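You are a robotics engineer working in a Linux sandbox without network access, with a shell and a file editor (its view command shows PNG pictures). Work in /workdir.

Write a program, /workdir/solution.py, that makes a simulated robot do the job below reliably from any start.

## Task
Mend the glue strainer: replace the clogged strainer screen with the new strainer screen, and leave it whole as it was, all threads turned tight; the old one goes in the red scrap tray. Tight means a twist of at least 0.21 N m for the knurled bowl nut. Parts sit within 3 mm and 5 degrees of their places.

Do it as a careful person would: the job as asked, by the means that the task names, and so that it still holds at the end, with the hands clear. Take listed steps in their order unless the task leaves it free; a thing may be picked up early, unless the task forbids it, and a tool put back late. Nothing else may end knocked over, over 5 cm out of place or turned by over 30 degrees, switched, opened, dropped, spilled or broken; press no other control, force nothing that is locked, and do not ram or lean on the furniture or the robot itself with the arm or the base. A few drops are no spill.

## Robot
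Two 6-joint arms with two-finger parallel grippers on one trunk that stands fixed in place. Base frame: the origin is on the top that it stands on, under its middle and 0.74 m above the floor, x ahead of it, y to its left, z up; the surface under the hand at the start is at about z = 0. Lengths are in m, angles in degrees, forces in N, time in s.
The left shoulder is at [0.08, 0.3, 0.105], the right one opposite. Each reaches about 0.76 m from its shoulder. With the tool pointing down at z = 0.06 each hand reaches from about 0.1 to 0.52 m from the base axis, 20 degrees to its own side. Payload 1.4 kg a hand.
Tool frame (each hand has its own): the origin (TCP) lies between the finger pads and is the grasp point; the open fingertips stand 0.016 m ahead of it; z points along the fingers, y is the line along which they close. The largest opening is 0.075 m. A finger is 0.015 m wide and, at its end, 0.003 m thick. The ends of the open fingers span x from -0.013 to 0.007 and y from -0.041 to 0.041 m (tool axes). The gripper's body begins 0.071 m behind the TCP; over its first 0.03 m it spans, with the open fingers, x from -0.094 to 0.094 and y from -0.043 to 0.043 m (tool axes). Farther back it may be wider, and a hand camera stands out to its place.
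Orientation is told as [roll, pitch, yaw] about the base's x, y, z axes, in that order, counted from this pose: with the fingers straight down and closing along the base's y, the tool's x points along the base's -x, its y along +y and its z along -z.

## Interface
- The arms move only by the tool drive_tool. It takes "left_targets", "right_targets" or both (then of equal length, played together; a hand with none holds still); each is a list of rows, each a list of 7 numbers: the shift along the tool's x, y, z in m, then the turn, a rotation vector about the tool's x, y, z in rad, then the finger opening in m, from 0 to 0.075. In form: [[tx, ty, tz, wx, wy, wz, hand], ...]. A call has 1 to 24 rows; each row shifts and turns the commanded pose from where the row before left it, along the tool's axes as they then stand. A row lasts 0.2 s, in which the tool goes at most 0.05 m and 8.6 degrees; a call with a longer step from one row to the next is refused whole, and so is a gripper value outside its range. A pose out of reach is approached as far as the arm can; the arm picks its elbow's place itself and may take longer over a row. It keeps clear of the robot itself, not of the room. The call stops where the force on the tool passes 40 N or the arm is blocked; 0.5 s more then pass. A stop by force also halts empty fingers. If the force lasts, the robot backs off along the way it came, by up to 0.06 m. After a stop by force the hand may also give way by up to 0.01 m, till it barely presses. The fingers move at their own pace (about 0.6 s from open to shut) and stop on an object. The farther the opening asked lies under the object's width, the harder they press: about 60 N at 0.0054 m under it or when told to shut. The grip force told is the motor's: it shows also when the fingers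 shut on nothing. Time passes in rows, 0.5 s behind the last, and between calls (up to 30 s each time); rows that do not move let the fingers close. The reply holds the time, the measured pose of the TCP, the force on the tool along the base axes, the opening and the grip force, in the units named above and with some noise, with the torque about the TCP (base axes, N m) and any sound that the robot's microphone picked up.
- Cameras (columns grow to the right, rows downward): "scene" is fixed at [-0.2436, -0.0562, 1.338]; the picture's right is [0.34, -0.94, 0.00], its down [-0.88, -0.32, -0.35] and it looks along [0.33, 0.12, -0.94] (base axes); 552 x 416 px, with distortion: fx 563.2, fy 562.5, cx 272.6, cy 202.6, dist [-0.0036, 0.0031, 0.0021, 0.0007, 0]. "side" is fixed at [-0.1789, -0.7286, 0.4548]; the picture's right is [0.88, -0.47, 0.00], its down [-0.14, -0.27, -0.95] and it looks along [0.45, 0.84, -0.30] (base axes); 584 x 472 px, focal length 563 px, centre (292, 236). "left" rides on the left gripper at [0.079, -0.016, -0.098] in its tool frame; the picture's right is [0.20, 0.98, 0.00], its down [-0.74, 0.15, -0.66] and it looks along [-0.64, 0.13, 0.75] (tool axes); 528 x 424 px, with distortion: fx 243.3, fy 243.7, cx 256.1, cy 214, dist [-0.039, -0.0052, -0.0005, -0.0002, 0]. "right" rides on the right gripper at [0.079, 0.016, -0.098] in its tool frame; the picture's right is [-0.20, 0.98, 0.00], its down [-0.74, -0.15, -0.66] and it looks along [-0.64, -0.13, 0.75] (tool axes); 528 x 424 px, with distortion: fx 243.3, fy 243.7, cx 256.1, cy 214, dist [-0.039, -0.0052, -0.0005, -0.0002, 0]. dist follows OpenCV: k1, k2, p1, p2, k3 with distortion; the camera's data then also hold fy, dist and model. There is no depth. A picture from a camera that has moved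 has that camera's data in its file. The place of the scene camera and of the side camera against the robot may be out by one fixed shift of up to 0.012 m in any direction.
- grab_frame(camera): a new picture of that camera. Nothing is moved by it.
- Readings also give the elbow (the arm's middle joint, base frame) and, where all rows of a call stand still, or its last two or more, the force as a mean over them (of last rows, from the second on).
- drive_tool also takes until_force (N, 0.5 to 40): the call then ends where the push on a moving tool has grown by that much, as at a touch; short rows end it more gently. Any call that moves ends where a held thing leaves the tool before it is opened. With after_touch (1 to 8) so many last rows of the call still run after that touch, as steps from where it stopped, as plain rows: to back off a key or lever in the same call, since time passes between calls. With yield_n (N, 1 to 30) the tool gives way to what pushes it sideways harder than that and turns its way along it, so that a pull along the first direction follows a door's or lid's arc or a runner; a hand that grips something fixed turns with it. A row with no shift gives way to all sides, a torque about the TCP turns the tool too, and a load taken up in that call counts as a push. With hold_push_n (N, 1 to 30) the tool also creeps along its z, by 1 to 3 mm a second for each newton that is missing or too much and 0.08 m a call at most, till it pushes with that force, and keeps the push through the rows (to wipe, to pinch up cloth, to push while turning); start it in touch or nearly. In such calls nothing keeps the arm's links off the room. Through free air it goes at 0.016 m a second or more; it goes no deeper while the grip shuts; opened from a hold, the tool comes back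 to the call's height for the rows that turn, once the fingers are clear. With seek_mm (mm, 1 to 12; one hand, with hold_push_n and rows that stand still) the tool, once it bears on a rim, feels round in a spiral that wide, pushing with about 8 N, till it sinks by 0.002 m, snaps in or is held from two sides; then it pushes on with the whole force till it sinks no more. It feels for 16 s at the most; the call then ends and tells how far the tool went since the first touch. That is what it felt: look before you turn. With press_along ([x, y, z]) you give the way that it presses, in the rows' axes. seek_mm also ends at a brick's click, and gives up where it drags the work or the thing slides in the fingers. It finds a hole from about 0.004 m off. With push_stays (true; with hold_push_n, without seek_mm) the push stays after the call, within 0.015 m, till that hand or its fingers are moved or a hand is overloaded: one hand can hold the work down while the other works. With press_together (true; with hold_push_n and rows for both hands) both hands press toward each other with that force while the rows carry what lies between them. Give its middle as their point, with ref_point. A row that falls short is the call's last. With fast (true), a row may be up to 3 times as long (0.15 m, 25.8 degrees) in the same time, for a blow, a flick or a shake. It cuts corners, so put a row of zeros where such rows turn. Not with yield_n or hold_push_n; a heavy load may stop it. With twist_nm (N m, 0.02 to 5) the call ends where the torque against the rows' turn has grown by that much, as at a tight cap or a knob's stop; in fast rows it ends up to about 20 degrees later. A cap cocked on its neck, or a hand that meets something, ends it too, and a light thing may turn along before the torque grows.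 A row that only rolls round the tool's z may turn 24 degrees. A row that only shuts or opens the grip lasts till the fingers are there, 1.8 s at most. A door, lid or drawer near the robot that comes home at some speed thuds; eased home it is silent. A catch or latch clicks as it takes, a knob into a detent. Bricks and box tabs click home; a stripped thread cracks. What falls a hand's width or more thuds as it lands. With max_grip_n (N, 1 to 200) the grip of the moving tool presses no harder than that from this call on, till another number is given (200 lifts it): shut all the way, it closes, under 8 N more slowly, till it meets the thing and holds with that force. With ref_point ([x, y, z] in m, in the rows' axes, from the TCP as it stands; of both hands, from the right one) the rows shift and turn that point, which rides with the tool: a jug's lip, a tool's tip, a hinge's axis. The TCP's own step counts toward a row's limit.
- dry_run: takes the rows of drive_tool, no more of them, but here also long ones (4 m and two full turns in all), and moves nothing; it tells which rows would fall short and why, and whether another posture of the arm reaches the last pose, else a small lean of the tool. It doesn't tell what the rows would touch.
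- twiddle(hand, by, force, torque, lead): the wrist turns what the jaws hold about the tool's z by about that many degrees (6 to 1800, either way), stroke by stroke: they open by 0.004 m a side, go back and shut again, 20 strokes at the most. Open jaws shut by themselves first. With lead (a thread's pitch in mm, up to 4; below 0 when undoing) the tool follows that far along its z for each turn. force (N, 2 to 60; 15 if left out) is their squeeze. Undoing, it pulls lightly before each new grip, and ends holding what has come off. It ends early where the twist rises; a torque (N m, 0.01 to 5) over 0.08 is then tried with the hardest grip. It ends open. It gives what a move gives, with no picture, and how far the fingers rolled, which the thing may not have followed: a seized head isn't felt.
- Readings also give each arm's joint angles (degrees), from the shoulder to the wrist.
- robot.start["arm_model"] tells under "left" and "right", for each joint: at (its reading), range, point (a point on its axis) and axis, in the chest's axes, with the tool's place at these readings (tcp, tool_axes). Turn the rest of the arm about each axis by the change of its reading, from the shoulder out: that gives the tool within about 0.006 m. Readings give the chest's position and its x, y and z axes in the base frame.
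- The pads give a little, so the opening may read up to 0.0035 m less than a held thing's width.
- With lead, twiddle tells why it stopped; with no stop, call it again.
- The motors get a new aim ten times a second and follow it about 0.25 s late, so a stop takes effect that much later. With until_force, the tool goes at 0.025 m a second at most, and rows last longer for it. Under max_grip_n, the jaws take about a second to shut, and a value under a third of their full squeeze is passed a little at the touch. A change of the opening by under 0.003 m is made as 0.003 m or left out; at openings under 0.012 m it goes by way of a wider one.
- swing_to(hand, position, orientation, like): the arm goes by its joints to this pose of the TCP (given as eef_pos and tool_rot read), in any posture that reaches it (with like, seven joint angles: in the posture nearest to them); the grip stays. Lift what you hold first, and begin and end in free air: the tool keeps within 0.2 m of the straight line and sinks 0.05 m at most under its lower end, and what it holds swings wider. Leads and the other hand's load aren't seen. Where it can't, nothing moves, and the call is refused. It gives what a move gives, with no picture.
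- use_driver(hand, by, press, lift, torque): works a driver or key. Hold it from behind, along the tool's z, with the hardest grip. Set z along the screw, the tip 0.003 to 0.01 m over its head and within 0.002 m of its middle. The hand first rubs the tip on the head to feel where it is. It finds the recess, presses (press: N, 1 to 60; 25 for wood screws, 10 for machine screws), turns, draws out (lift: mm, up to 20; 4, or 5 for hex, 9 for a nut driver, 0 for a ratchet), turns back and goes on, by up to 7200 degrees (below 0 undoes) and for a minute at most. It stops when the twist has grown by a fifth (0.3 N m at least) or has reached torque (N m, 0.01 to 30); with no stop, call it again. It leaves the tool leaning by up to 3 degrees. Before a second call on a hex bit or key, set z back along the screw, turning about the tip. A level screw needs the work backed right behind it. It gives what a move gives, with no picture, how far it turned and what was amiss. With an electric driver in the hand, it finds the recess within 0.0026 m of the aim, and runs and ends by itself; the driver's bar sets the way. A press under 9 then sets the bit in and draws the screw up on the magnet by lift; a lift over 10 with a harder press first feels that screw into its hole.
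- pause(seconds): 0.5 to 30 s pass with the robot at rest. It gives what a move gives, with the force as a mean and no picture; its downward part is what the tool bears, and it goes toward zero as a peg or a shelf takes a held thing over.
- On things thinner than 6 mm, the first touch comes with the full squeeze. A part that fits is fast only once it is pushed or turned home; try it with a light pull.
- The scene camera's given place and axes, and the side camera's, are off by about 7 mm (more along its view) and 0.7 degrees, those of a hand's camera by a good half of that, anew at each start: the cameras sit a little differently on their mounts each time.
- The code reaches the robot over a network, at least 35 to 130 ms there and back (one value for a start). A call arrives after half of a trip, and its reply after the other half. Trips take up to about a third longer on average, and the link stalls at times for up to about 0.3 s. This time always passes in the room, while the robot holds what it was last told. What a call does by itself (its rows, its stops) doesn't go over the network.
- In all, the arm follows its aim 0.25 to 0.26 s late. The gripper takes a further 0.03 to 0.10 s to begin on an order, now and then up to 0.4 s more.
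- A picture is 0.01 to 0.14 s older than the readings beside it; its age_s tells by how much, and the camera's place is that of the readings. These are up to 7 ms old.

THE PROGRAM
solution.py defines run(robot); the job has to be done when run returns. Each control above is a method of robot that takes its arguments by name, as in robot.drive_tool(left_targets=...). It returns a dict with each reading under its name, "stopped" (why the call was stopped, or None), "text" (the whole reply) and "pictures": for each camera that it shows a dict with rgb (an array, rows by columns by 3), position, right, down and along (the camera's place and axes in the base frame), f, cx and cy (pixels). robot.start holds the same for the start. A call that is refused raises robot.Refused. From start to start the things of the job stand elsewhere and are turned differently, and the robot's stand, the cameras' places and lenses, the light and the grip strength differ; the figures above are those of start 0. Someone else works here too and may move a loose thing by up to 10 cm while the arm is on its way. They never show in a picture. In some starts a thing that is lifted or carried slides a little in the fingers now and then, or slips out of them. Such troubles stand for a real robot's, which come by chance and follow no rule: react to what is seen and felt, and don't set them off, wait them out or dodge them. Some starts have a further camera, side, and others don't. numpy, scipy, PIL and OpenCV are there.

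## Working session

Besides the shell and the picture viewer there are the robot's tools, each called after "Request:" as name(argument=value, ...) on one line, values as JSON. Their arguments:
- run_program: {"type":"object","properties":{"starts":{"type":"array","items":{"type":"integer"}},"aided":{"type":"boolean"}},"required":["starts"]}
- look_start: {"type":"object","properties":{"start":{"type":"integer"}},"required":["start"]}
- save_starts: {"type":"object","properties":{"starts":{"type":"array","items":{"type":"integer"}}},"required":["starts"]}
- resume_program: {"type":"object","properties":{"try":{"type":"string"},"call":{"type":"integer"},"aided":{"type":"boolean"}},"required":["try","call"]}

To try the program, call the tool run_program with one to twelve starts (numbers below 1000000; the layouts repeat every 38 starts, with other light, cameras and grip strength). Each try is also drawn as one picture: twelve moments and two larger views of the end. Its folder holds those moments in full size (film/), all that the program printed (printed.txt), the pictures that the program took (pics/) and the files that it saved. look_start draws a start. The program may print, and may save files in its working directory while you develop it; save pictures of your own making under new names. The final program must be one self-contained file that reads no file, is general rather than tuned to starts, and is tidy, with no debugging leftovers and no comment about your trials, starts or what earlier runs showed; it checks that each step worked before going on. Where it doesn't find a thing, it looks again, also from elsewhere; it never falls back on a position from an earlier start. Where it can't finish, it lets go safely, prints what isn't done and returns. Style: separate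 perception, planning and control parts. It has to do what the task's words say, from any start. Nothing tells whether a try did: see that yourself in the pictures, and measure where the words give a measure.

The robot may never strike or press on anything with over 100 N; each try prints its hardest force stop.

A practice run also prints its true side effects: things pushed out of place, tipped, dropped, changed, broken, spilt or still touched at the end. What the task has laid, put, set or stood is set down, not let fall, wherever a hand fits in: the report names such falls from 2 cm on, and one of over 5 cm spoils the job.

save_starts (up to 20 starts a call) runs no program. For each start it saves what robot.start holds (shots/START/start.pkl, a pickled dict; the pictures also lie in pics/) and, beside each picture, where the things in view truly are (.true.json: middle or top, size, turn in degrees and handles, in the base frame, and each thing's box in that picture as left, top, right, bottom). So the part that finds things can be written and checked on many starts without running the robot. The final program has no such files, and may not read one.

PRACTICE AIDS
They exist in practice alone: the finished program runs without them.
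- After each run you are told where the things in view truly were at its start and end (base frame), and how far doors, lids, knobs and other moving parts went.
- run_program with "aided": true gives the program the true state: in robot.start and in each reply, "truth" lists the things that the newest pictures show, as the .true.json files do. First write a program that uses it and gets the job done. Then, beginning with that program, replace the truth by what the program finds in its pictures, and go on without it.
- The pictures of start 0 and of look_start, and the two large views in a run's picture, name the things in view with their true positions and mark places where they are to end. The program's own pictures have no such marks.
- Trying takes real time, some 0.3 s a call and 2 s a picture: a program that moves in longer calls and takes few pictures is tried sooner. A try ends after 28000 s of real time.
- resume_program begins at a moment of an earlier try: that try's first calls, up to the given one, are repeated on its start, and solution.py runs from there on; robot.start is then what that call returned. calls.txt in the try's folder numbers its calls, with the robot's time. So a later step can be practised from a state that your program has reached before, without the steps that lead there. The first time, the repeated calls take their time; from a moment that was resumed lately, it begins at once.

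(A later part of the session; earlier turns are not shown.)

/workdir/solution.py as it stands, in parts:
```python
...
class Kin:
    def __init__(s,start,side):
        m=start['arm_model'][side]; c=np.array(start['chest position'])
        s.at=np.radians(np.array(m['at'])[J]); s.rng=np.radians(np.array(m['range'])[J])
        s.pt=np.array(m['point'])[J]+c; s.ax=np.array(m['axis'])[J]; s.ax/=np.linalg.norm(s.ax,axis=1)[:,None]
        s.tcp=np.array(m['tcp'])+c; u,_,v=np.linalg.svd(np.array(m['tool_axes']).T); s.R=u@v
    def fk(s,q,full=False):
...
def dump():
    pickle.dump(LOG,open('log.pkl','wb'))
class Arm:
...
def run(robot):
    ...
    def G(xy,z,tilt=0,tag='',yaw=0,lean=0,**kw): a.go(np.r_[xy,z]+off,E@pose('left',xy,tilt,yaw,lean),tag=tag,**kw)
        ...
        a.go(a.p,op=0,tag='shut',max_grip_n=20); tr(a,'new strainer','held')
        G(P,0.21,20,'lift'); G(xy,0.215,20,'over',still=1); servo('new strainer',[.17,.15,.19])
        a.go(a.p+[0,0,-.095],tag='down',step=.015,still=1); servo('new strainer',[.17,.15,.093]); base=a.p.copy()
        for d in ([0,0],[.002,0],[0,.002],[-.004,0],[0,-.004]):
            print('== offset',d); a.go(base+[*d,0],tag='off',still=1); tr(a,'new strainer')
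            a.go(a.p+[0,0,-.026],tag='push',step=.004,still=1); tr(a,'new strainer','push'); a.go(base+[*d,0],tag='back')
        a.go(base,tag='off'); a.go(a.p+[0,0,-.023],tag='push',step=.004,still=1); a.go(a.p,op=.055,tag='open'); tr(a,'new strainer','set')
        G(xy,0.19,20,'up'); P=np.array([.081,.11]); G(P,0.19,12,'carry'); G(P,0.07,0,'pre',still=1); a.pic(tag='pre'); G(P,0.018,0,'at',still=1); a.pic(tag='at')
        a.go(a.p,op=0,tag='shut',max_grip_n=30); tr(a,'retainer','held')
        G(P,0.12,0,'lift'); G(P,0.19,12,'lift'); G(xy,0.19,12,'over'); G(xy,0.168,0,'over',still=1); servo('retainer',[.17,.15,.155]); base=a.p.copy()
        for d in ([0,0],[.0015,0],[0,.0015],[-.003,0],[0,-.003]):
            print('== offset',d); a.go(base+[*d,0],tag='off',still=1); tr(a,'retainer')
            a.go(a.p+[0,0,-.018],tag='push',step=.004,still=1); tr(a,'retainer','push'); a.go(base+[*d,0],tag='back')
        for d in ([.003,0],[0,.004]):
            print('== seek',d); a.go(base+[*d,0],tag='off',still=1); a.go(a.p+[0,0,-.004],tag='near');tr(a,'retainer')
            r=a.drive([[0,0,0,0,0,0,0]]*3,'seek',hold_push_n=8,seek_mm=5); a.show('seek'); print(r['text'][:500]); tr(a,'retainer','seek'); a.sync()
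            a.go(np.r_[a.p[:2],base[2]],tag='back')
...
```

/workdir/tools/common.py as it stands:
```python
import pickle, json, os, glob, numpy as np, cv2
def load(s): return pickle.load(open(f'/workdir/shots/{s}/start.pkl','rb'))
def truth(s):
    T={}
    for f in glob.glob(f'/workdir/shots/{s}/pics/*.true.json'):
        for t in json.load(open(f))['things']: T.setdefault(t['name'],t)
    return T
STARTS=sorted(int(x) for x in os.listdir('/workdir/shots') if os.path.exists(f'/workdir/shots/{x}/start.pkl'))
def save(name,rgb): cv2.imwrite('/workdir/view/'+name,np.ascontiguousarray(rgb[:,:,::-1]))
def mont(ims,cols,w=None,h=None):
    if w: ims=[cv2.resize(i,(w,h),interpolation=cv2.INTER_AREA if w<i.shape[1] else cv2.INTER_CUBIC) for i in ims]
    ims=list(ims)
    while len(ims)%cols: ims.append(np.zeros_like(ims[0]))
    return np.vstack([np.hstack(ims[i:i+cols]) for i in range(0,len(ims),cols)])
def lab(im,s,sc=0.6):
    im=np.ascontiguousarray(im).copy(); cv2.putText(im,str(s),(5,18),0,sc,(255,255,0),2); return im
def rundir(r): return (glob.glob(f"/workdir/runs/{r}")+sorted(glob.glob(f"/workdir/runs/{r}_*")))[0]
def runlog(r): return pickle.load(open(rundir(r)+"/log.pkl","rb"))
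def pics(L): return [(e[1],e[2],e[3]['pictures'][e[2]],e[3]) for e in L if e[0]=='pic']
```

View /workdir/view/a.png

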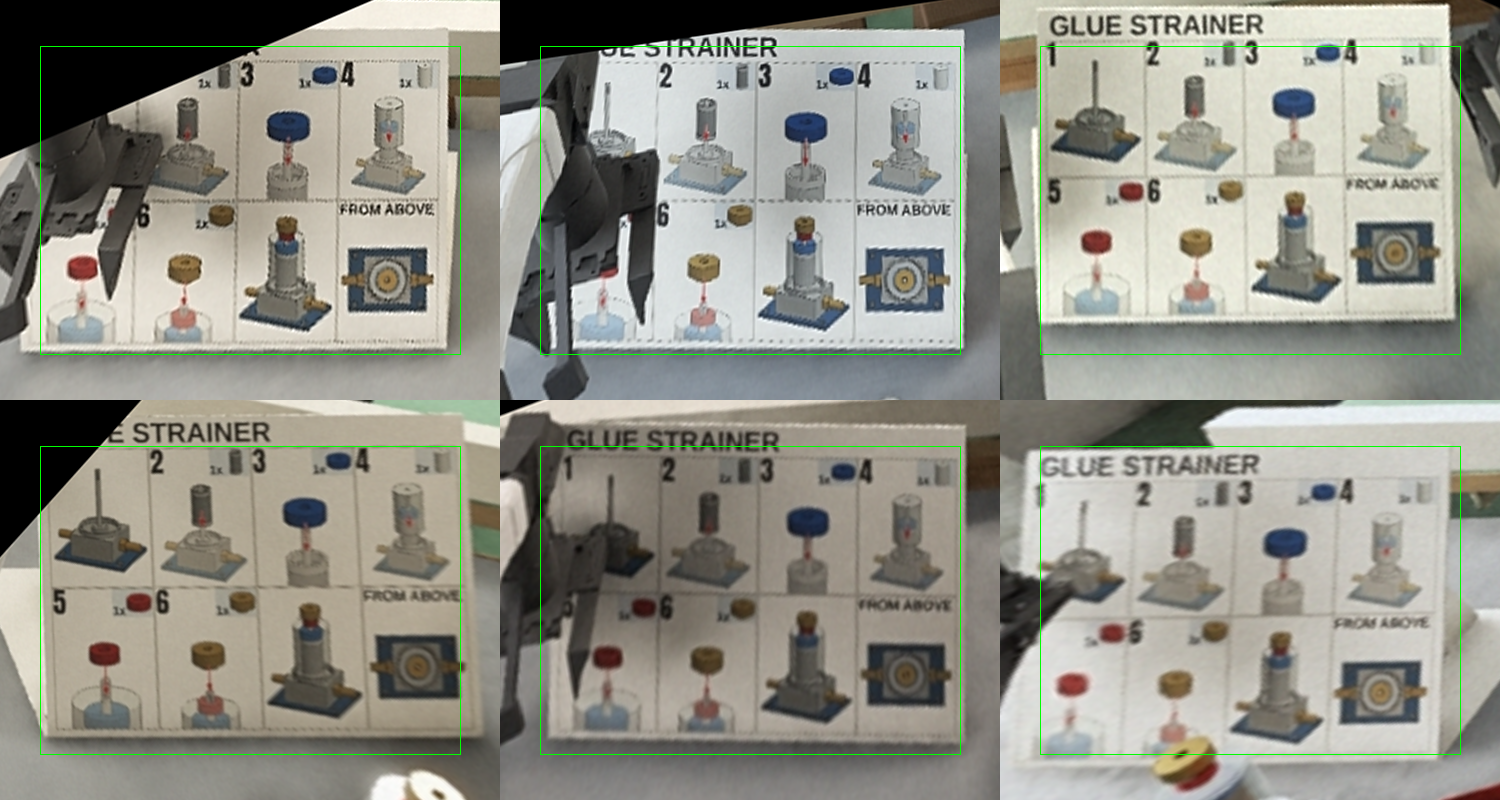

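```bash
mkdir -p /workdir/src && cd /workdir/src && cat > 00_head.py <<'EOF'
"""Replace the clogged screen of the glue strainer and close the strainer again.

The file has five parts: geometry (poses, arms, the things of the job), perception
(finding those things in pictures), planning (grips and free paths), control (moving
one arm) and the task, which uses the others step by step.
Lengths are in m and angles in rad. A pose is a 4 x 4 matrix in the base frame.
"""
from dataclasses import dataclass, field

import cv2
import numpy as np
from scipy import ndimage
from scipy.optimize import least_squares
from scipy.sparse.csgraph import dijkstra
from scipy.spatial.transform import Rotation

MM = 0.001
DEG = np.pi / 180
UP = np.array([0.0, 0.0, 1.0])
SIDES = ("left", "right")


class Trouble(Exception):
    """A step did not work out."""


EOF
cat > 10_geometry.py <<'EOF'
# ======================================================================================
# Geometry
# ======================================================================================

FINGERS_DOWN = np.diag([-1.0, 1.0, -1.0])


def unit(v):
    return v / np.maximum(np.linalg.norm(v, axis=-1, keepdims=True), 1e-12)


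def wrap(angle):
    return (angle + np.pi) % (2 * np.pi) - np.pi


def turn(vector):
    """Rotation matrices of rotation vectors."""
    vector = np.array(vector, float)
    matrices = Rotation.from_rotvec(vector.reshape(-1, 3)).as_matrix()
    return matrices.reshape(vector.shape + (3,))


def turn_vector(matrix):
    """Rotation vectors of rotation matrices."""
    vectors = Rotation.from_matrix(matrix.reshape(-1, 3, 3)).as_rotvec()
    return vectors.reshape(matrix.shape[:-1])


def pose(place=(0, 0, 0), axes=np.eye(3)):
    place, axes = np.asarray(place, float), np.asarray(axes, float)
    result = np.zeros(np.broadcast_shapes(place.shape[:-1], axes.shape[:-2]) + (4, 4))
    result[..., :3, :3], result[..., :3, 3], result[..., 3, 3] = axes, place, 1
    return result


def level_pose(x, y, yaw=0.0, z=0.0):
    """Poses of things that stand upright."""
    x, y, yaw, z = np.broadcast_arrays(x, y, yaw, z)
    return pose(np.stack([x, y, z], -1), turn(yaw[..., None] * UP))


def place_of(frame):
    return frame[..., :3, 3]


def yaw_of(frame):
    return np.arctan2(frame[..., 1, 0], frame[..., 0, 0])


def inverse(frame):
    back = np.swapaxes(frame[..., :3, :3], -1, -2)
    return pose(-(back @ frame[..., :3, 3:])[..., 0], back)


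def carry(frame, points):
    """Points (..., n, 3) given in a frame, expressed in that frame's parent."""
    return points @ np.swapaxes(frame[..., :3, :3], -1, -2) + frame[..., None, :3, 3]


def nudge(frame, step):
    """A pose shifted by step[:3] and turned about its origin by step[3:], in parent axes."""
    step = np.asarray(step, float)
    return pose(place_of(frame) + step[..., :3], turn(step[..., 3:]) @ frame[..., :3, :3])


def step_between(start, end):
    """The nudge that takes start to end."""
    change = end[..., :3, :3] @ np.swapaxes(start[..., :3, :3], -1, -2)
    return np.concatenate([place_of(end) - place_of(start), turn_vector(change)], -1)


def raised(frame, height):
    return pose(place_of(frame) + np.multiply.outer(height, UP), frame[..., :3, :3])


def squared_up(axes):
    """The rotation matrix nearest to three rounded axes, given as rows."""
    u, _, vt = np.linalg.svd(np.transpose(axes))
    return u @ vt


@dataclass
class Solid:
    """A box, or a cylinder along its z, grown all round by `pad`."""
    frame: np.ndarray
    half: tuple
    round: bool = False
    pad: float = 0.0

    def moved(self, frame):
        return Solid(frame @ self.frame, self.half, self.round, self.pad)

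    def distance(self, points):
        local = np.abs((points - place_of(self.frame)) @ self.frame[:3, :3])
        if self.round:
            local = np.stack([np.hypot(local[..., 0], local[..., 1]), local[..., 2]], -1)
        beyond = local - (self.half[1:] if self.round else self.half)
        outside = np.sqrt((np.maximum(beyond, 0) ** 2).sum(-1))
        return outside + np.minimum(beyond.max(-1), 0) - self.pad

    def corners(self):
        """Points whose convex hull is about the solid."""
        x, y, z = np.add(self.half, self.pad)
        if self.round:
            rim = [(x * np.cos(a), x * np.sin(a)) for a in np.arange(24) * np.pi / 12]
        else:
            rim = [(x, y), (-x, y), (-x, -y), (x, -y)]
        return carry(self.frame, np.array([(*xy, h) for xy in rim for h in (-z, z)]))


def box(half_x, half_y, bottom, top, x=0.0, y=0.0):
    return Solid(pose((x, y, (bottom + top) / 2)), (half_x, half_y, (top - bottom) / 2))


def drum(radius, bottom, top, x=0.0, y=0.0):
    return Solid(pose((x, y, (bottom + top) / 2)), (radius, radius, (top - bottom) / 2), True)


def capsule(start, end, radius):
    span = np.subtract(end, start)
    axes = Rotation.align_vectors([unit(span)], [UP])[0].as_matrix()
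    return Solid(pose(np.add(start, end) / 2, axes), (0, 0, np.linalg.norm(span) / 2), True, radius)


class Chain:
    """The six joints of an arm as its motors know them."""
    JOINTS = [0, 1, 3, 4, 5, 6]

    def __init__(self, start, side):
        model, chest = start["arm_model"][side], np.array(start["chest position"])
        self.zero = np.array(model["at"])[self.JOINTS] * DEG
        self.low, self.high = np.array(model["range"])[self.JOINTS].T * DEG
        self.points = np.array(model["point"])[self.JOINTS] + chest
        self.axes = unit(np.array(model["axis"])[self.JOINTS])
        self.cross = np.cross(np.eye(3), self.axes[:, None])
        self.tool = pose(model["tcp"] + chest, squared_up(model["tool_axes"]))
        self.base = self.points[0, :2]

    def links(self, q):
        """How each link has moved from the model's posture: (..., 6, 4, 4)."""
        angle = (q - self.zero)[..., None, None]
        axes = np.eye(3) + np.sin(angle) * self.cross + (1 - np.cos(angle)) * (self.cross @ self.cross)
        moves = pose(self.points - (axes @ self.points[..., None])[..., 0], axes)
        for i in range(1, 6):
            moves[..., i, :, :] = moves[..., i - 1, :, :] @ moves[..., i, :, :]
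        return moves

    def forward(self, q):
        return self.links(q)[..., 5, :, :] @ self.tool

    def skeleton(self, q):
        """The tool's pose and a point and the direction of each joint's axis."""
        moves = self.links(q)
        points = carry(moves, self.points[:, None])[..., 0, :]
        axes = (moves[..., :3, :3] @ self.axes[..., None])[..., 0]
        return moves[..., 5, :, :] @ self.tool, points, axes

    def bearing(self, place):
        """The direction in which a place lies from this arm's foot."""
        return np.arctan2(place[..., 1] - self.base[1], place[..., 0] - self.base[0])

    def solve(self, goal, seed=None):
        """Joint angles for tool poses, with the elbow up; NaN where there are none."""
        q = np.zeros(goal.shape[:-2] + (6,))
        if seed is None:
            q[...] = np.array([0, 10, 100, 60, 90, 0]) * DEG
            q[..., 0] = self.bearing(place_of(goal)) * self.axes[0, 2]
        else:
            q[...] = seed
        for _ in range(20):
            tool, points, axes = self.skeleton(q)
            miss = step_between(tool, goal) * [1, 1, 1, 0.2, 0.2, 0.2]
            if np.abs(miss).max() < 1e-6:
                break
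            rates = np.concatenate([np.cross(axes, place_of(tool)[..., None, :] - points), 0.2 * axes], -1)
            normal = rates @ np.swapaxes(rates, -1, -2) + 1e-5 * np.eye(6)
            change = np.linalg.solve(normal, rates @ miss[..., None])[..., 0]
            q += change / np.maximum(1, np.abs(change).max(-1, keepdims=True) / 0.5)
        q[np.abs(miss).max(-1) > 1e-4] = np.nan
        return q

    def levers(self, q):
        """The lever with which the hand's weight turns each joint."""
        tool, points, axes = self.skeleton(q)
        middle = carry(tool, np.array([[-0.044, 0, -0.12]]))
        return (axes * np.cross(middle - points, -UP)).sum(-1)


@dataclass(eq=False)
class Part:
    """A round part of the strainer. Its frame lies in the middle of its underside."""
    name: str
    radius: float
    height: float
    hole: float         # radius of the hole in its top
    seat: float         # height of its underside in the whole strainer
    tint: str           # how it looks, see TINTS
    reach: float        # height above its underside down to which the fingertips go
    squeeze: float      # grip force, N
    frame: np.ndarray = None      # where it is, unless it is in a hand or lost
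    on_stud: bool = False

    def solid(self):
        return drum(self.radius, 0, self.height)


def strainer_parts():
    """The parts on the stud from the bottom up, and the new screen."""
    stack = [Part("clogged screen", 17 * MM, 62 * MM, 13 * MM, 42 * MM, "brass", 34 * MM, 20),
             Part("retainer", 18 * MM, 11 * MM, 4.8 * MM, 104 * MM, "blue", 2.5 * MM, 30),
             Part("bowl", 27 * MM, 82 * MM, 4.8 * MM, 42 * MM, "pale", 50 * MM, 20),
             Part("collar", 12 * MM, 9 * MM, 4.8 * MM, 124 * MM, "red", 2 * MM, 30),
             Part("nut", 15.5 * MM, 18 * MM, 4 * MM, 133 * MM, "brass", 3 * MM, 30)]
    return stack, Part("new screen", 17 * MM, 62 * MM, 13 * MM, 42 * MM, "mesh", 34 * MM, 20)


STUD_RADIUS, STUD_TOP = 4 * MM, 146 * MM
THREAD_PITCH = 1.25 * MM
STRAINER_BODY = [box(0.045, 0.060, 0, 0.009), box(0.034, 0.036, 0, 0.042),
                 box(0.010, 0.073, 0.014, 0.034), drum(0.0315, 0.042, 0.049)]
STUD = drum(STUD_RADIUS, 0.042, STUD_TOP)

TRAY_HALF, TRAY_WALL, TRAY_FLOOR, TRAY_HEIGHT = (0.065, 0.055), 0.007, 0.004, 0.030
TRAY_BODY = [box(*TRAY_HALF, 0, TRAY_HEIGHT)]
TRAY_WALLS = ([box(TRAY_WALL / 2, TRAY_HALF[1], 0, TRAY_HEIGHT, x=s * (TRAY_HALF[0] - TRAY_WALL / 2))
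               for s in (-1, 1)]
              + [box(TRAY_HALF[0], TRAY_WALL / 2, 0, TRAY_HEIGHT, y=s * (TRAY_HALF[1] - TRAY_WALL / 2))
                 for s in (-1, 1)])

# The leaflet's frame lies in the middle of its front edge, x pointing to its back.
LEAFLET_HALF_WIDTH, LEAFLET_LENGTH, LEAFLET_LEAN = 0.21, 0.306, 30 * DEG
LEAFLET_BOARD = pose(axes=turn([0, LEAFLET_LEAN, 0]))
LEAFLET_BODY = [box(0.004, LEAFLET_HALF_WIDTH, 0, LEAFLET_LENGTH, x=0.004).moved(LEAFLET_BOARD),
                box(0.097, LEAFLET_HALF_WIDTH, 0, 0.006, x=0.097),
                box(0.040, LEAFLET_HALF_WIDTH, 0, 0.19, x=0.155)]

MAST = [drum(0.052, 0, 0.06, x=-0.005), drum(0.040, 0, 0.11, x=-0.008),
        capsule((-0.015, 0, 0.11), (-0.165, 0, 0.55), 0.022)]

FINGER_TIP = 16 * MM
FULL_OPENING = 0.075


def hand_spheres(side, opening):
    """Rows of (x, y, z, radius) in the tool frame that cover the gripper and its camera."""
    spheres = []
    for z, back, radius in [(14, -5, 2), (8, -8, 2.5), (0, -15, 3), (-10, -24, 4), (-22, -35, 6),
                            (-36, -50, 9), (-52, -80, 12)]:
        front = 8 - radius
        for x in np.linspace(back, front, int((front - back) / (2 * radius + 6)) + 2):
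            spheres += [(x, s * (opening / MM / 2 + radius), z, radius) for s in (-1, 1)]
    spheres += [(x, y, -90, 21) for x in (-74, -44, -13) for y in (-26, 0, 26)]
    spheres += [(-44, 0, z, 35) for z in (-125, -160, -195)] + [(-80, 0, -122, 22)]
    spheres += [(x, 0, -133 + x / 5, 9) for x in (0, 16, 32, 48, 64)]
    spheres += [(84, -16 if side == "left" else 16, -109, 19)]
    return np.array(spheres) * MM


def part_spheres(part, in_hand):
    """Rows of (x, y, z, radius) in the tool frame that cover a held part."""
    size = min(part.height / 2, part.radius / 2)
    heights = np.linspace(size, part.height - size, int(part.height / size / 2))
    centres = [((part.radius - size) * np.cos(a), (part.radius - size) * np.sin(a), z)
               for a in np.arange(8) * np.pi / 4 for z in heights]
    return np.c_[carry(in_hand, np.array(centres)), np.full(len(centres), size)]


def arm_capsules(chain, q, whole=True):
    """An arm as an obstacle; without `whole`, just what its own hand can run into."""
    tool, points, _ = chain.skeleton(q)
    solids = [capsule([*chain.base, 0], points[0], 0.045), capsule(points[0], points[1], 0.045),
              capsule(points[1], points[2], 0.04), box(0.038, 0.102, 0, 0.008, *chain.base)]
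    if whole:
        hand = carry(tool, np.array([(-44, 0, -195), (-44, 0, -70), (-20, -45, -55), (-20, 45, -55),
                                     (0, -38, 5), (0, 38, 5), (0, 0, -130), (84, 0, -109)]) * MM)
        solids += [capsule(points[2], points[3], 0.07), capsule(points[3], points[4], 0.055),
                   capsule(hand[0], hand[1], 0.06), capsule(hand[2], hand[4], 0.03),
                   capsule(hand[3], hand[5], 0.03), capsule(hand[6], hand[7], 0.035)]
    return solids


EOF
cat > 30_planning.py <<'EOF'
# ======================================================================================
# Planning
# ======================================================================================

GRIP_POINT = np.array([0, 0, 0.011])    # the place in the tool frame that goes on a part's axis
JOINT_MARGIN = 2.5 * DEG


def tool_axes(heading, pitch):
    """Fingers down, leaning by `pitch` toward `heading` and closing level across it."""
    heading, pitch = np.broadcast_arrays(heading, pitch)
    return turn(heading[..., None] * UP) @ turn(pitch[..., None] * [0, -1, 0]) @ FINGERS_DOWN


def grip_of(part, pitch):
    """The pose of a part in the tool frame when it is gripped with this lean."""
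    lowest = (FINGER_TIP - GRIP_POINT[2]) * np.cos(pitch) + 7 * MM * np.abs(np.sin(pitch))
    axes = tool_axes(0.0, pitch)
    return inverse(pose(np.multiply.outer(part.reach + lowest, UP) - axes @ GRIP_POINT, axes))


def tool_for(place, heading, in_hand):
    """Tool poses that hold a part upright with its underside at `place`."""
    return level_pose(place[..., 0], place[..., 1], heading, place[..., 2]) @ inverse(in_hand)


class Space:
    """Where one arm is free to be, with a given opening and load, among given solids."""

    def __init__(self, model, solids, opening, load=np.empty((0, 4))):
        self.model, self.chain, self.solids = model, model.chain, solids
        self.hand = np.vstack([hand_spheres(model.side, opening), load])
        self.radii = np.r_[self.hand[:, 3], 0.045, 0.042, 0.045, 0.045, 0.045, 0.055]

    def solve(self, tools, seed=None):
        """Joint angles for true tool poses; NaN where a joint would be near its end."""
        q = self.chain.solve(tools, seed)
        read = self.model.read_joints(np.nan_to_num(q))
        inside = (read > self.chain.low + JOINT_MARGIN) & (read < self.chain.high - JOINT_MARGIN)
        q[~inside.all(-1)] = np.nan
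        return q

    def gaps(self, q):
        """Clearance of postures (n, 6) to the arm itself, the top and each solid: (n, 2 + solids)."""
        tool, points, _ = self.chain.skeleton(q)
        elbow, wrist = points[:, 2], points[:, 3]
        arm = [points[:, 4], wrist] + [elbow + (wrist - elbow) * u + 0.025 * UP for u in (0.75, 0.5, 0.25)]
        centres = np.concatenate([carry(tool, self.hand[:, :3]), np.stack(arm + [elbow], 1)], 1)
        hand, own = centres[:, :len(self.hand)], []
        for start, end, radius in [(points[:, 0] * [1, 1, 0], points[:, 0], 0.048),
                                   (points[:, 0], points[:, 1], 0.048), (points[:, 1], elbow, 0.038)]:
            span, offsets = (end - start)[:, None], hand - start[:, None]
            along = np.clip((offsets * span).sum(-1) / (span ** 2).sum(-1), 0, 1)
            own.append(np.linalg.norm(offsets - along[..., None] * span, axis=-1) - radius - self.hand[:, 3])
        columns = [np.min(own, (0, 2)), (centres[..., 2] - self.radii).min(1)]
        columns += [(solid.distance(centres) - self.radii).min(1) for solid in self.solids]
        return np.stack(columns, 1)

    def clearance(self, tools, with_top=False):
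        """The least clearance along each run of tool poses (..., m, 4, 4); -1 if out of reach."""
        q = self.solve(tools).reshape((-1,) + tools.shape[-3:-2] + (6,))
        reachable = np.isfinite(q).all((1, 2))
        result = np.full(len(q), -1.0)
        if reachable.any():
            gaps = self.gaps(q[reachable].reshape(-1, 6))
            gaps = gaps if with_top else np.delete(gaps, 1, axis=1)
            result[reachable] = gaps.reshape(reachable.sum(), -1).min(1)
        return result.reshape(tools.shape[:-3])

    def is_free(self, start, end, margin):
        """Whether the straight way between two postures keeps the margin, or what its ends keep."""
        u = np.linspace(0, 1, int(np.abs(end - start).max() / (2 * DEG)) + 3)[:, None]
        gaps = self.gaps(start + (end - start) * u)
        first, last = np.minimum(gaps[0], margin), np.minimum(gaps[-1], margin)
        needed = np.minimum(first + (margin - first) * u, last + (margin - last) * (1 - u))
        return bool((gaps >= needed - 1.5 * MM).all())

    def stations(self, start, end, margin, count, random):
        """Free postures above and between two postures, to travel by."""
        u = random.choice([0.0, 1.0, 0.25, 0.5, 0.75], (count, 1), p=[0.3, 0.3, 0.1, 0.2, 0.1])
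        spread = random.uniform(0.1, 1, (count, 1))
        steps = random.normal(size=(count, 6)) * [0.06, 0.06, 0.06, 0.05, 0.05, 0.5]
        steps[:, 2] = np.abs(steps[:, 2]) * 2
        q = start + (end - start) * u
        tools = nudge(self.chain.forward(q), steps * spread)
        outward = np.cross(unit(place_of(tools) - [*self.chain.base, 0]), UP)
        tools = nudge(tools, np.c_[np.zeros((count, 3)), outward * steps[:, 2:3] * spread * 2.5])
        q = self.solve(tools, q)
        q = q[np.isfinite(q).all(1)]
        return q[self.gaps(q).min(1) >= margin] if len(q) else q

    def route(self, start, end, margin):
        """Postures that lead from start to end with the margin kept, or None."""
        if self.is_free(start, end, margin):
            return np.array([start, end])
        random = np.random.default_rng(0)
        for count in (120, 500):
            nodes = np.vstack([start, end, self.stations(start, end, margin, count, random)])
            lengths = np.linalg.norm((nodes[:, None] - nodes) * [1.2, 1, 1, 0.7, 0.7, 0.4], axis=-1) + 0.1
            checked = set()
            for _ in range(count):
                cost, before = dijkstra(lengths, indices=1, return_predecessors=True)
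                if np.isinf(cost[0]):
                    break
                path = [0]
                while path[-1] != 1:
                    path.append(before[path[-1]])
                for a, b in zip(path, path[1:]):
                    if (a, b) not in checked and not self.is_free(nodes[a], nodes[b], margin):
                        lengths[a, b] = lengths[b, a] = np.inf
                        break
                    checked.add((a, b))
                else:
                    return nodes[path]
        return None


EOF
cat > 40_control.py <<'EOF'
# ======================================================================================
# Control
# ======================================================================================

ROWS_PER_CALL = 24


class Arm:
    """Moves one arm. Poses given and returned are true ones, as far as its model knows."""

    def __init__(self, robot, model):
        self.robot, self.model, self.side, self.chain = robot, model, model.side, model.chain
        self.reading = robot.start
        self.aim = self.read_pose()         # the commanded pose, as the motors see it
        self.jaws = self.opening()          # the commanded opening
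        self.load, self.in_hand = None, None

    def read(self, name):
        return np.array(self.reading[f"{self.side}_{name}"])

    def opening(self):
        return float(self.read("opening"))

    def read_pose(self):
        axes = Rotation.from_euler("xyz", self.read("tool_rot"), degrees=True).as_matrix()
        return pose(self.read("eef_pos"), axes @ FINGERS_DOWN)

    def read_joints(self, read_pose=None):
        rough = self.read("joint angles")[Chain.JOINTS] * DEG
        q = self.chain.solve(self.read_pose() if read_pose is None else read_pose, rough)
        return q if np.isfinite(q).all() else rough

    def joints(self):
        return self.model.true_joints(self.read_joints())

    def tool(self):
        return self.chain.forward(self.joints())

    def take_up(self, reading):
        """Note readings that came by another call; an arm left to itself sinks a little."""
        self.reading = reading
        if np.abs(step_between(self.aim, self.read_pose())[:3]).max() > 5 * MM and self.load is None:
            self.aim = self.read_pose()

    def aims_for(self, tools):
        """What the motors have to read for the tool to be truly at these poses."""
        q = self.chain.solve(tools, self.joints())
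        if not np.isfinite(q).all():
            raise Trouble("a pose is out of reach")
        return self.chain.forward(self.model.read_joints(q))

    def rows_to(self, aims):
        """Rows that lead through the aims, and where they end once they are rounded."""
        rows, here = [], self.aim
        for aim in aims:
            change = inverse(here) @ aim
            step = np.round(np.r_[place_of(change), turn_vector(change[:3, :3])], 4)
            rows.append([*step.tolist(), self.jaws])
            here = here @ pose(step[:3], turn(step[3:]))
        return rows, here

    def fell_short(self):
        return any("out of reach" in name for name in self.reading)

    def drive(self, aims, **options):
        """Send the motors through the aims. Returns whether they went all the way."""
        for first in range(0, len(aims), ROWS_PER_CALL):
            rows, end = self.rows_to(aims[first:first + ROWS_PER_CALL])
            self.reading = self.robot.drive_tool(**{f"{self.side}_targets": rows}, **options)
            if self.reading["stopped"] or self.fell_short():
                self.aim = self.read_pose()
                return False
            self.aim = end
        return True

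    def follow(self, postures):
        """Travel through free air along a route of joint angles."""
        fine = np.vstack([np.linspace(a, b, 60) for a, b in zip(postures, postures[1:])])
        aims = self.chain.forward(self.model.read_joints(fine))
        steps = step_between(aims[:-1], aims[1:])
        rows = np.max([np.linalg.norm(steps[:, :3], axis=1) / 0.025,
                       np.linalg.norm(steps[:, 3:], axis=1) / (6 * DEG),
                       np.abs(np.diff(fine, axis=0)).max(1) / (7 * DEG)], 0)
        clock = np.r_[0, np.cumsum(rows)]
        ticks = np.linspace(0, clock[-1], int(clock[-1]) + 2)[1:]
        q = np.stack([np.interp(ticks, clock, angles) for angles in fine.T], 1)
        return self.drive(self.chain.forward(self.model.read_joints(q)))

    def slide(self, tool, pace=0.015, **options):
        """Go straight to a pose, by at most `pace` a row."""
        step = step_between(self.aim, self.aims_for(tool))
        count = int(max(np.linalg.norm(step[:3]) / pace, np.linalg.norm(step[3:]) / (6 * DEG))) + 1
        return self.drive(nudge(self.aim, np.outer(np.arange(1, count + 1) / count, step)), **options)

    def trim(self, tool, gain=1.0):
        """Add to the command what the soft joints still lack of a pose."""
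        self.drive([nudge(self.aim, gain * step_between(self.read_pose(), self.aims_for(tool)))])

    def settle(self, tool, within=0.5 * MM, tries=4):
        for _ in range(tries):
            miss = step_between(self.tool(), tool)
            if np.linalg.norm(miss[:3]) < within and np.linalg.norm(miss[3:]) < 0.5 * DEG:
                return
            self.trim(tool)

    def set_jaws(self, opening, force=None):
        self.jaws = round(float(min(opening, FULL_OPENING)), 4)
        self.drive([self.aim], **({"max_grip_n": force} if force else {}))


EOF
cat > /workdir/tools/stub_model.py <<'EOF'
class ArmModel:
    def __init__(s,start,side): s.side=side; s.chain=Chain(start,side)
    def read_joints(s,q): return q
    def true_joints(s,q): return q
EOF
cat > /workdir/tools/devlog.py <<'EOF'


import builtins as _b, pickle as _pk
_out = open('out.txt', 'w')
def print(*a, **k): _b.print(*a, **k, file=_out, flush=True)
class _Rec:
    """Logs every call; can replay the first calls of an earlier log."""
    def __init__(s, robot, replay=None):
        s._r = robot; s.Refused = robot.Refused; s.start = robot.start; s._f = open('calls.pkl', 'wb'); s._replay = []
        if replay:
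            L = []
            with open(replay[0], 'rb') as f:
                try:
                    while True: L.append(_pk.load(f))
                except EOFError: pass
            s.start = L[0][2]; s._replay = L[1:replay[1] + 1]
        s.n = 0; s.t = 0; s.truth = {}; s._note(('start', {}, s.start))
    def _note(s, e):
        _pk.dump(e, s._f); s._f.flush()
        if isinstance(e[2], dict):
            s.t = e[2].get('t', s.t)
            for t in e[2].get('truth', []): s.truth[t['name']] = t
    def __getattr__(s, name):
        def call(**kw):
            s.n += 1
            if s._replay:
                e = s._replay.pop(0); assert e[0] == name, ('replay diverged', s.n, e[0], name); r = e[2]
            else:
                try: r = getattr(s._r, name)(**kw)
                except s.Refused as x: r = str(x)
            s._note((name, kw, r))
            if isinstance(r, str): raise s.Refused(r)
            return r
        return call
EOF
cat >> /workdir/tools/common.py <<'EOF'
def calls(r):
    L=[]
    with open(rundir(r)+'/calls.pkl','rb') as f:
        try:
            while True: L.append(pickle.load(f))
        except EOFError: pass
    return L
def src(*names):
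    g={}
    for n in names: 
        f=(glob.glob(f'/workdir/src/{n}*')+glob.glob(f'/workdir/{n}'))[0]; exec(compile(open(f).read(),f,'exec'),g)
    return g
EOF
cat > /workdir/exp9.py <<'EOF'
def world_solids(T):
    c=T['knurled bowl nut']['centre']; S=level_pose(c[0],c[1]); out=[s.moved(S) for s in STRAINER_BODY+[drum(.028,0,.124),drum(.016,0,.152)]]+MAST
    if 'new strainer screen' in T: out.append(drum(.017,0,.062,*T['new strainer screen']['centre'][:2]))
    t=T['red scrap tray']; out+=[s.moved(level_pose(*t['centre'][:2],t['yaw']*DEG)) for s in TRAY_BODY]
    t=T['leaflet']; F=level_pose(*t['centre'][:2],(t['yaw']+90)*DEG)@pose((-.0965,0,0)); out+=[s.moved(F) for s in LEAFLET_BODY]
    return out,np.array([c[0],c[1],0])
def run(robot):
    np.set_printoptions(suppress=True,precision=1,linewidth=200)
    robot=_Rec(robot); solids,S=world_solids(robot.truth); side='left' if S[1]>0 else 'right'
    A={h:Arm(robot,ArmModel(robot.start,h)) for h in SIDES}; a=A[side]; o=A['right' if side=='left' else 'left']
    sp=Space(a.model,solids+arm_capsules(o.chain,o.joints()),.075); rng=np.random.default_rng(1)
    def go(T):
        q=sp.solve(T); r=sp.route(a.joints(),q,.03)
        if r is None: print('no route'); return
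        ok=a.follow(r); print(len(r),ok,q/DEG,'err',(a.joints()-q)/DEG,'gap',sp.gaps(q[None]).min()*1e3,[v for k,v in a.reading.items() if 'reach' in k],a.reading['stopped']); robot.grab_frame(camera=side)
    az=a.chain.bearing(S)
    go(pose(S+[0,0,.23],tool_axes(az,25*DEG)))
    for op in (.05,.025,.075): a.set_jaws(op); robot.grab_frame(camera=side)
    n=3000; P=S+np.c_[rng.normal(size=(n,2))*rng.choice([.01,.07],(n,1)),rng.uniform(.1,.25,n)]; T=pose(P,tool_axes(a.chain.bearing(P)+rng.uniform(-80,80,n)*DEG,rng.uniform(-5,35,n)*DEG))
    c=carry(inverse(T),np.array([S+[0,0,0],S+[0,0,.15]]))-[.079,0,-.098]; d=unit(c)
    vis=((d@unit(np.array([-.45,0,.9]))>np.cos(36*DEG))&(d@np.array([-.74,0,-.66])<.0+.25)).all(1)&(d[:,0]@np.array([-.74,0,-.66])<-.2)
    T=T[vis]; T=T[sp.clearance(T[:,None],True)>.025][:22]; print(len(T)); Q=sp.solve(T); left=list(range(len(T)))
    while left:
        i=min(left,key=lambda i:np.abs(Q[i]-a.joints()).max()); left.remove(i); go(T[i])
    robot.grab_frame(camera='scene')
EOF
cd /workdir && cat src/00* src/10* tools/stub_model.py src/30* src/40* tools/devlog.py exp9.py > solution.py
cat > tools/fake.py <<'EOF'
import sys; sys.path.insert(0,'/workdir/tools')
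from common import *
from scipy.spatial.transform import Rotation
class Fake:
    class Refused(Exception): pass
    def __init__(s,n,g):
        s.g=g; s.start=load(n); s.start['truth']=list(truth(n).values()); s.r=dict(s.start); s.rows=0; s.calls=0
        s.c={h:g['Chain'](s.start,h) for h in('left','right')}; s.q={h:s.c[h].zero.copy() for h in s.c}; s.T={h:s.c[h].forward(s.q[h]) for h in s.c}
    def drive_tool(s,left_targets=None,right_targets=None,**k):
        g=s.g; s.r=dict(s.r); s.calls+=1
        for h,rows in(('left',left_targets),('right',right_targets)):
            for r in rows or []:
                assert np.linalg.norm(r[:3])<=.05 and (np.linalg.norm(r[3:6])<=.15), r
                s.T[h]=s.T[h]@g['pose'](r[:3],g['turn'](r[3:6])); s.q[h]=s.c[h].solve(s.T[h],s.q[h]); s.r[h+'_opening']=r[6]; s.rows+=1
            s.r[h+'_eef_pos']=s.T[h][:3,3]; s.r[h+'_tool_rot']=Rotation.from_matrix(s.T[h][:3,:3]@g['FINGERS_DOWN']).as_euler('xyz',degrees=True); s.r[h+'_joint angles']=np.insert(np.degrees(s.q[h]),2,0)
        return s.r
    def grab_frame(s,camera): return {'pictures':{}}
if __name__=='__main__':
    import time; os.chdir('/tmp'); 
    for n in map(int,sys.argv[1:]):
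        g=src('solution.py'); t=time.time(); f=Fake(n,g); g['run'](f); print(n,time.time()-t,f.rows,f.calls,open('out.txt').read().count('no route'))
EOF
python tools/fake.py 2 6 12 22 23; head -30 /tmp/out.txt
```

```text
2 0.94374680519104 102 26 0
6 3.8770627975463867 116 26 0
12 1.282933235168457 121 26 0
22 74.74404311180115 3 3 23
23 1.033552646636963 118 26 0
3 True [ 61.2 -17.7  95.7  77.1  90.    0. ] err [-0. -0. -0.  0. -0. -0.] gap 65.0313832329162 [] None
22
2 True [ 58.5 -19.3  92.1  82.   85.6  -9.3] err [-0. -0. -0.  0. -0. -0.] gap 75.32113580372125 [] None
2 True [56.9 -7.8 91.4 79.4 87.3 -8.7] err [-0. -0. -0.  0. -0. -0.] gap 43.234690962149315 [] None
2 True [63.  -5.6 87.6 85.4 88.6 -6.1] err [-0. -0. -0.  0. -0. -0.] gap 51.441631589967024 [] None
2 True [55.4  8.2 82.9 83.9 90.4  5.1] err [-0. -0. -0.  0. -0. -0.] gap 40.005914055185876 [] None
2 True [ 63.1 -12.9  94.7  76.2 101.5  26.3] err [-0. -0. -0.  0. -0.  0.] gap 55.307731459358514 [] None
2 True [ 65.3 -15.3  96.6  82.4  98.1  25.9] err [-0. -0. -0.  0. -0. -0.] gap 50.24084149690262 [] None
2 True [ 58.6 -14.3  92.3  84.6  99.6  28.1] err [-0. -0. -0.  0. -0. -0.] gap 59.316106193486505 [] None
2 True [ 72.5 -29.5 102.3  80.5 109.6  33.7] err [-0. -0. -0.  0. -0. -0.] gap 71.51286259894395 [] None
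2 True [ 67.1 -23.7 110.9  68.1 101.9  24.1] err [-0. -0. -0.  0. -0.  0.] gap 25.28856488770886 [] None
2 True [ 65.2 -24.8 110.4  65.7 103.   22.3] err [-0. -0. -0.  0. -0.  0.] gap 30.834400663939547 [] None
2 True [ 68.  -26.5 109.2  68.4  94.5   8.1] err [-0. -0. -0.  0. -0. -0.] gap 32.50530400968869 [] None
2 True [ 59.8 -27.9 113.7  62.3  87.8  -3.5] err [-0. -0. -0. -0. -0.  0.] gap 28.9116165722045 [] None
2 True [ 44.8 -42.6 109.5  81.2  85.3  -7.5] err [-0.1  0.  -0.   0.  -0.1 -0.1] gap 43.09032847084121 [] None
2 True [ 56.8 -18.1  91.5  85.1  70.5 -40.3] err [-0. -0. -0.  0. -0.  0.] gap 78.57037031336601 [] None
2 True [ 50.3 -15.  105.5  78.6  59.7 -69.2] err [-0. -0. -0.  0. -0. -0.] gap 25.22835229594128 [] None
3 True [ 29.5 -25.3 121.6  75.   58.5 -73.7] err [-0. -0. -0.  0. -0. -0.] gap 38.99622323155076 [] None
2 True [ 75.9 -15.   91.7  84.  103.4  33.5] err [-0. -0. -0. -0. -0. -0.] gap 66.15363615588431 [] None
2 True [ 68.7  -6.9  91.   83.2 103.4  45.9] err [-0. -0.  0.  0. -0. -0.] gap 38.605215499736474 [] None
2 True [ 72.2 -16.7 104.5  75.1 114.8  53.8] err [-0. -0. -0.  0. -0. -0.] gap 25.009042009259304 [] None
3 True [ 83.8 -12.6 106.8  75.3  99.5  41.8] err [-0. -0. -0.  0. -0. -0.] gap 32.696934229617554 [] None
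3 True [ 76.8 -30.9 123.3  72.4 104.4  42.5] err [-0. -0. -0.  0. -0. -0.] gap 43.71044404021381 [] None
3 True [51.5  5.  93.5 74.6 94.7 34.2] err [-0. -0. -0.  0. -0. -0.] gap 25.466708245143213 [] None
```

```bash
cd /workdir && cat > /tmp/t.py <<'EOF'
import sys; sys.path.insert(0,'/workdir/tools')
from fake import *
os.chdir('/tmp'); g=src('solution.py'); globals().update({k:v for k,v in g.items() if k!='print'}); np.set_printoptions(suppress=True,precision=0,linewidth=200)
import time
for n in STARTS:
    st=load(n); so,S=world_solids(truth(n)); out=[]
    for h in SIDES:
        m=ArmModel(st,h); sp=Space(m,so,.075); G=sp.gaps(m.chain.zero[None])[0]; out+=[G.min()*1e3,G.argmin()]
    h='left' if S[1]>0 else 'right'; m=ArmModel(st,h); sp=Space(m,so,.075); q=sp.solve(pose(S+[0,0,.23],tool_axes(m.chain.bearing(S),25*DEG))); t=time.time(); r=sp.route(m.chain.zero,q,.03)
    print(n,np.array(out),None if r is None else len(r),round(time.time()-t,2),end=' | ')
EOF
python /tmp/t.py
```

```text
0 [  5.  13. 100.   0.] 2 0.0 | 1 [ 22.  13. 101.   1.] 2 0.0 | 2 [ 40.  13. 101.   0.] 2 0.0 | 3 [  7.  13. 100.   0.] 3 0.16 | 4 [ 41.  13. 101.   1.] 2 0.0 | 5 [ 9. 13. 99.  0.] 2 0.0 | 6 [-7. 15. 62. 13.] 3 0.1 | 7 [ 26.  13. 101.   0.] 2 0.0 | 9 [ 29.  13. 100.   1.] 3 0.11 | 10 [ 6. 13. 97.  0.] 2 0.0 | 11 [ 47.  13. 101.   0.] 2 0.0 | 12 [35. 13. 12. 15.] 3 0.12 | 13 [  5.  13. 100.   0.] 2 0.0 | 14 [ 27.  13. 101.   0.] 3 0.04 | 15 [ 35.  13. 100.  13.] 3 0.87 | 16 [ 65.  13. 100.   0.] 2 0.0 | 17 [45. 15.  8. 13.] 3 0.21 | 18 [ 32.  13. 101.   0.] 3 0.21 | 19 [ 45.  13. 101.   0.] 2 0.0 | 20 [15. 15. 26. 13.] None 2.2 | 21 [ -3.  15. 100.   1.] 4 2.49 | 22 [-23.  15.  67.  13.] None 2.41 | 23 [ 20.  13. 100.   0.] 3 0.12 | 24 [ 7. 13. 75. 15.] 2 0.0 | 25 [ 21.  13. 100.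   0.] 3 0.14 | 26 [94. 15.  7. 13.] 3 0.08 | 27 [ 9. 15. 40. 13.] 3 0.1 | 28 [68. 15.  8. 13.] 3 0.09 | 29 [ 45.  13. 101.   0.] 2 0.0 | 30 [ 23.  13. 102.   0.] 2 0.0 | 31 [  6.  13. 101.   0.] 2 0.0 | 32 [37. 13.  9. 15.] 3 0.03 | 33 [ 30.  13. 103.   0.] 2 0.0 | 34 [102.   0.  72.  13.] 2 0.0 | 35 [ 6. 13. 76. 13.] 2 0.0 | 36 [ 11.  13. 101.   0.] 2 0.0 | 37 [24. 13. 82. 15.] 2 0.0 | 
```

```bash
cd /workdir && python -c "
import sys; sys.path.insert(0,'tools')
from common import *
save('a.png',mont([lab(load(s)['pictures'][c]['rgb'],str(s)+c) for s,c in((22,'scene'),(22,'left'),(22,'side'),(21,'scene'),(21,'left'),(21,'side'),(6,'left'),(20,'left'),(20,'side'),(37,'side'),(34,'side'),(26,'left'))],4,480,380))
"
```

```text
(no output)
```

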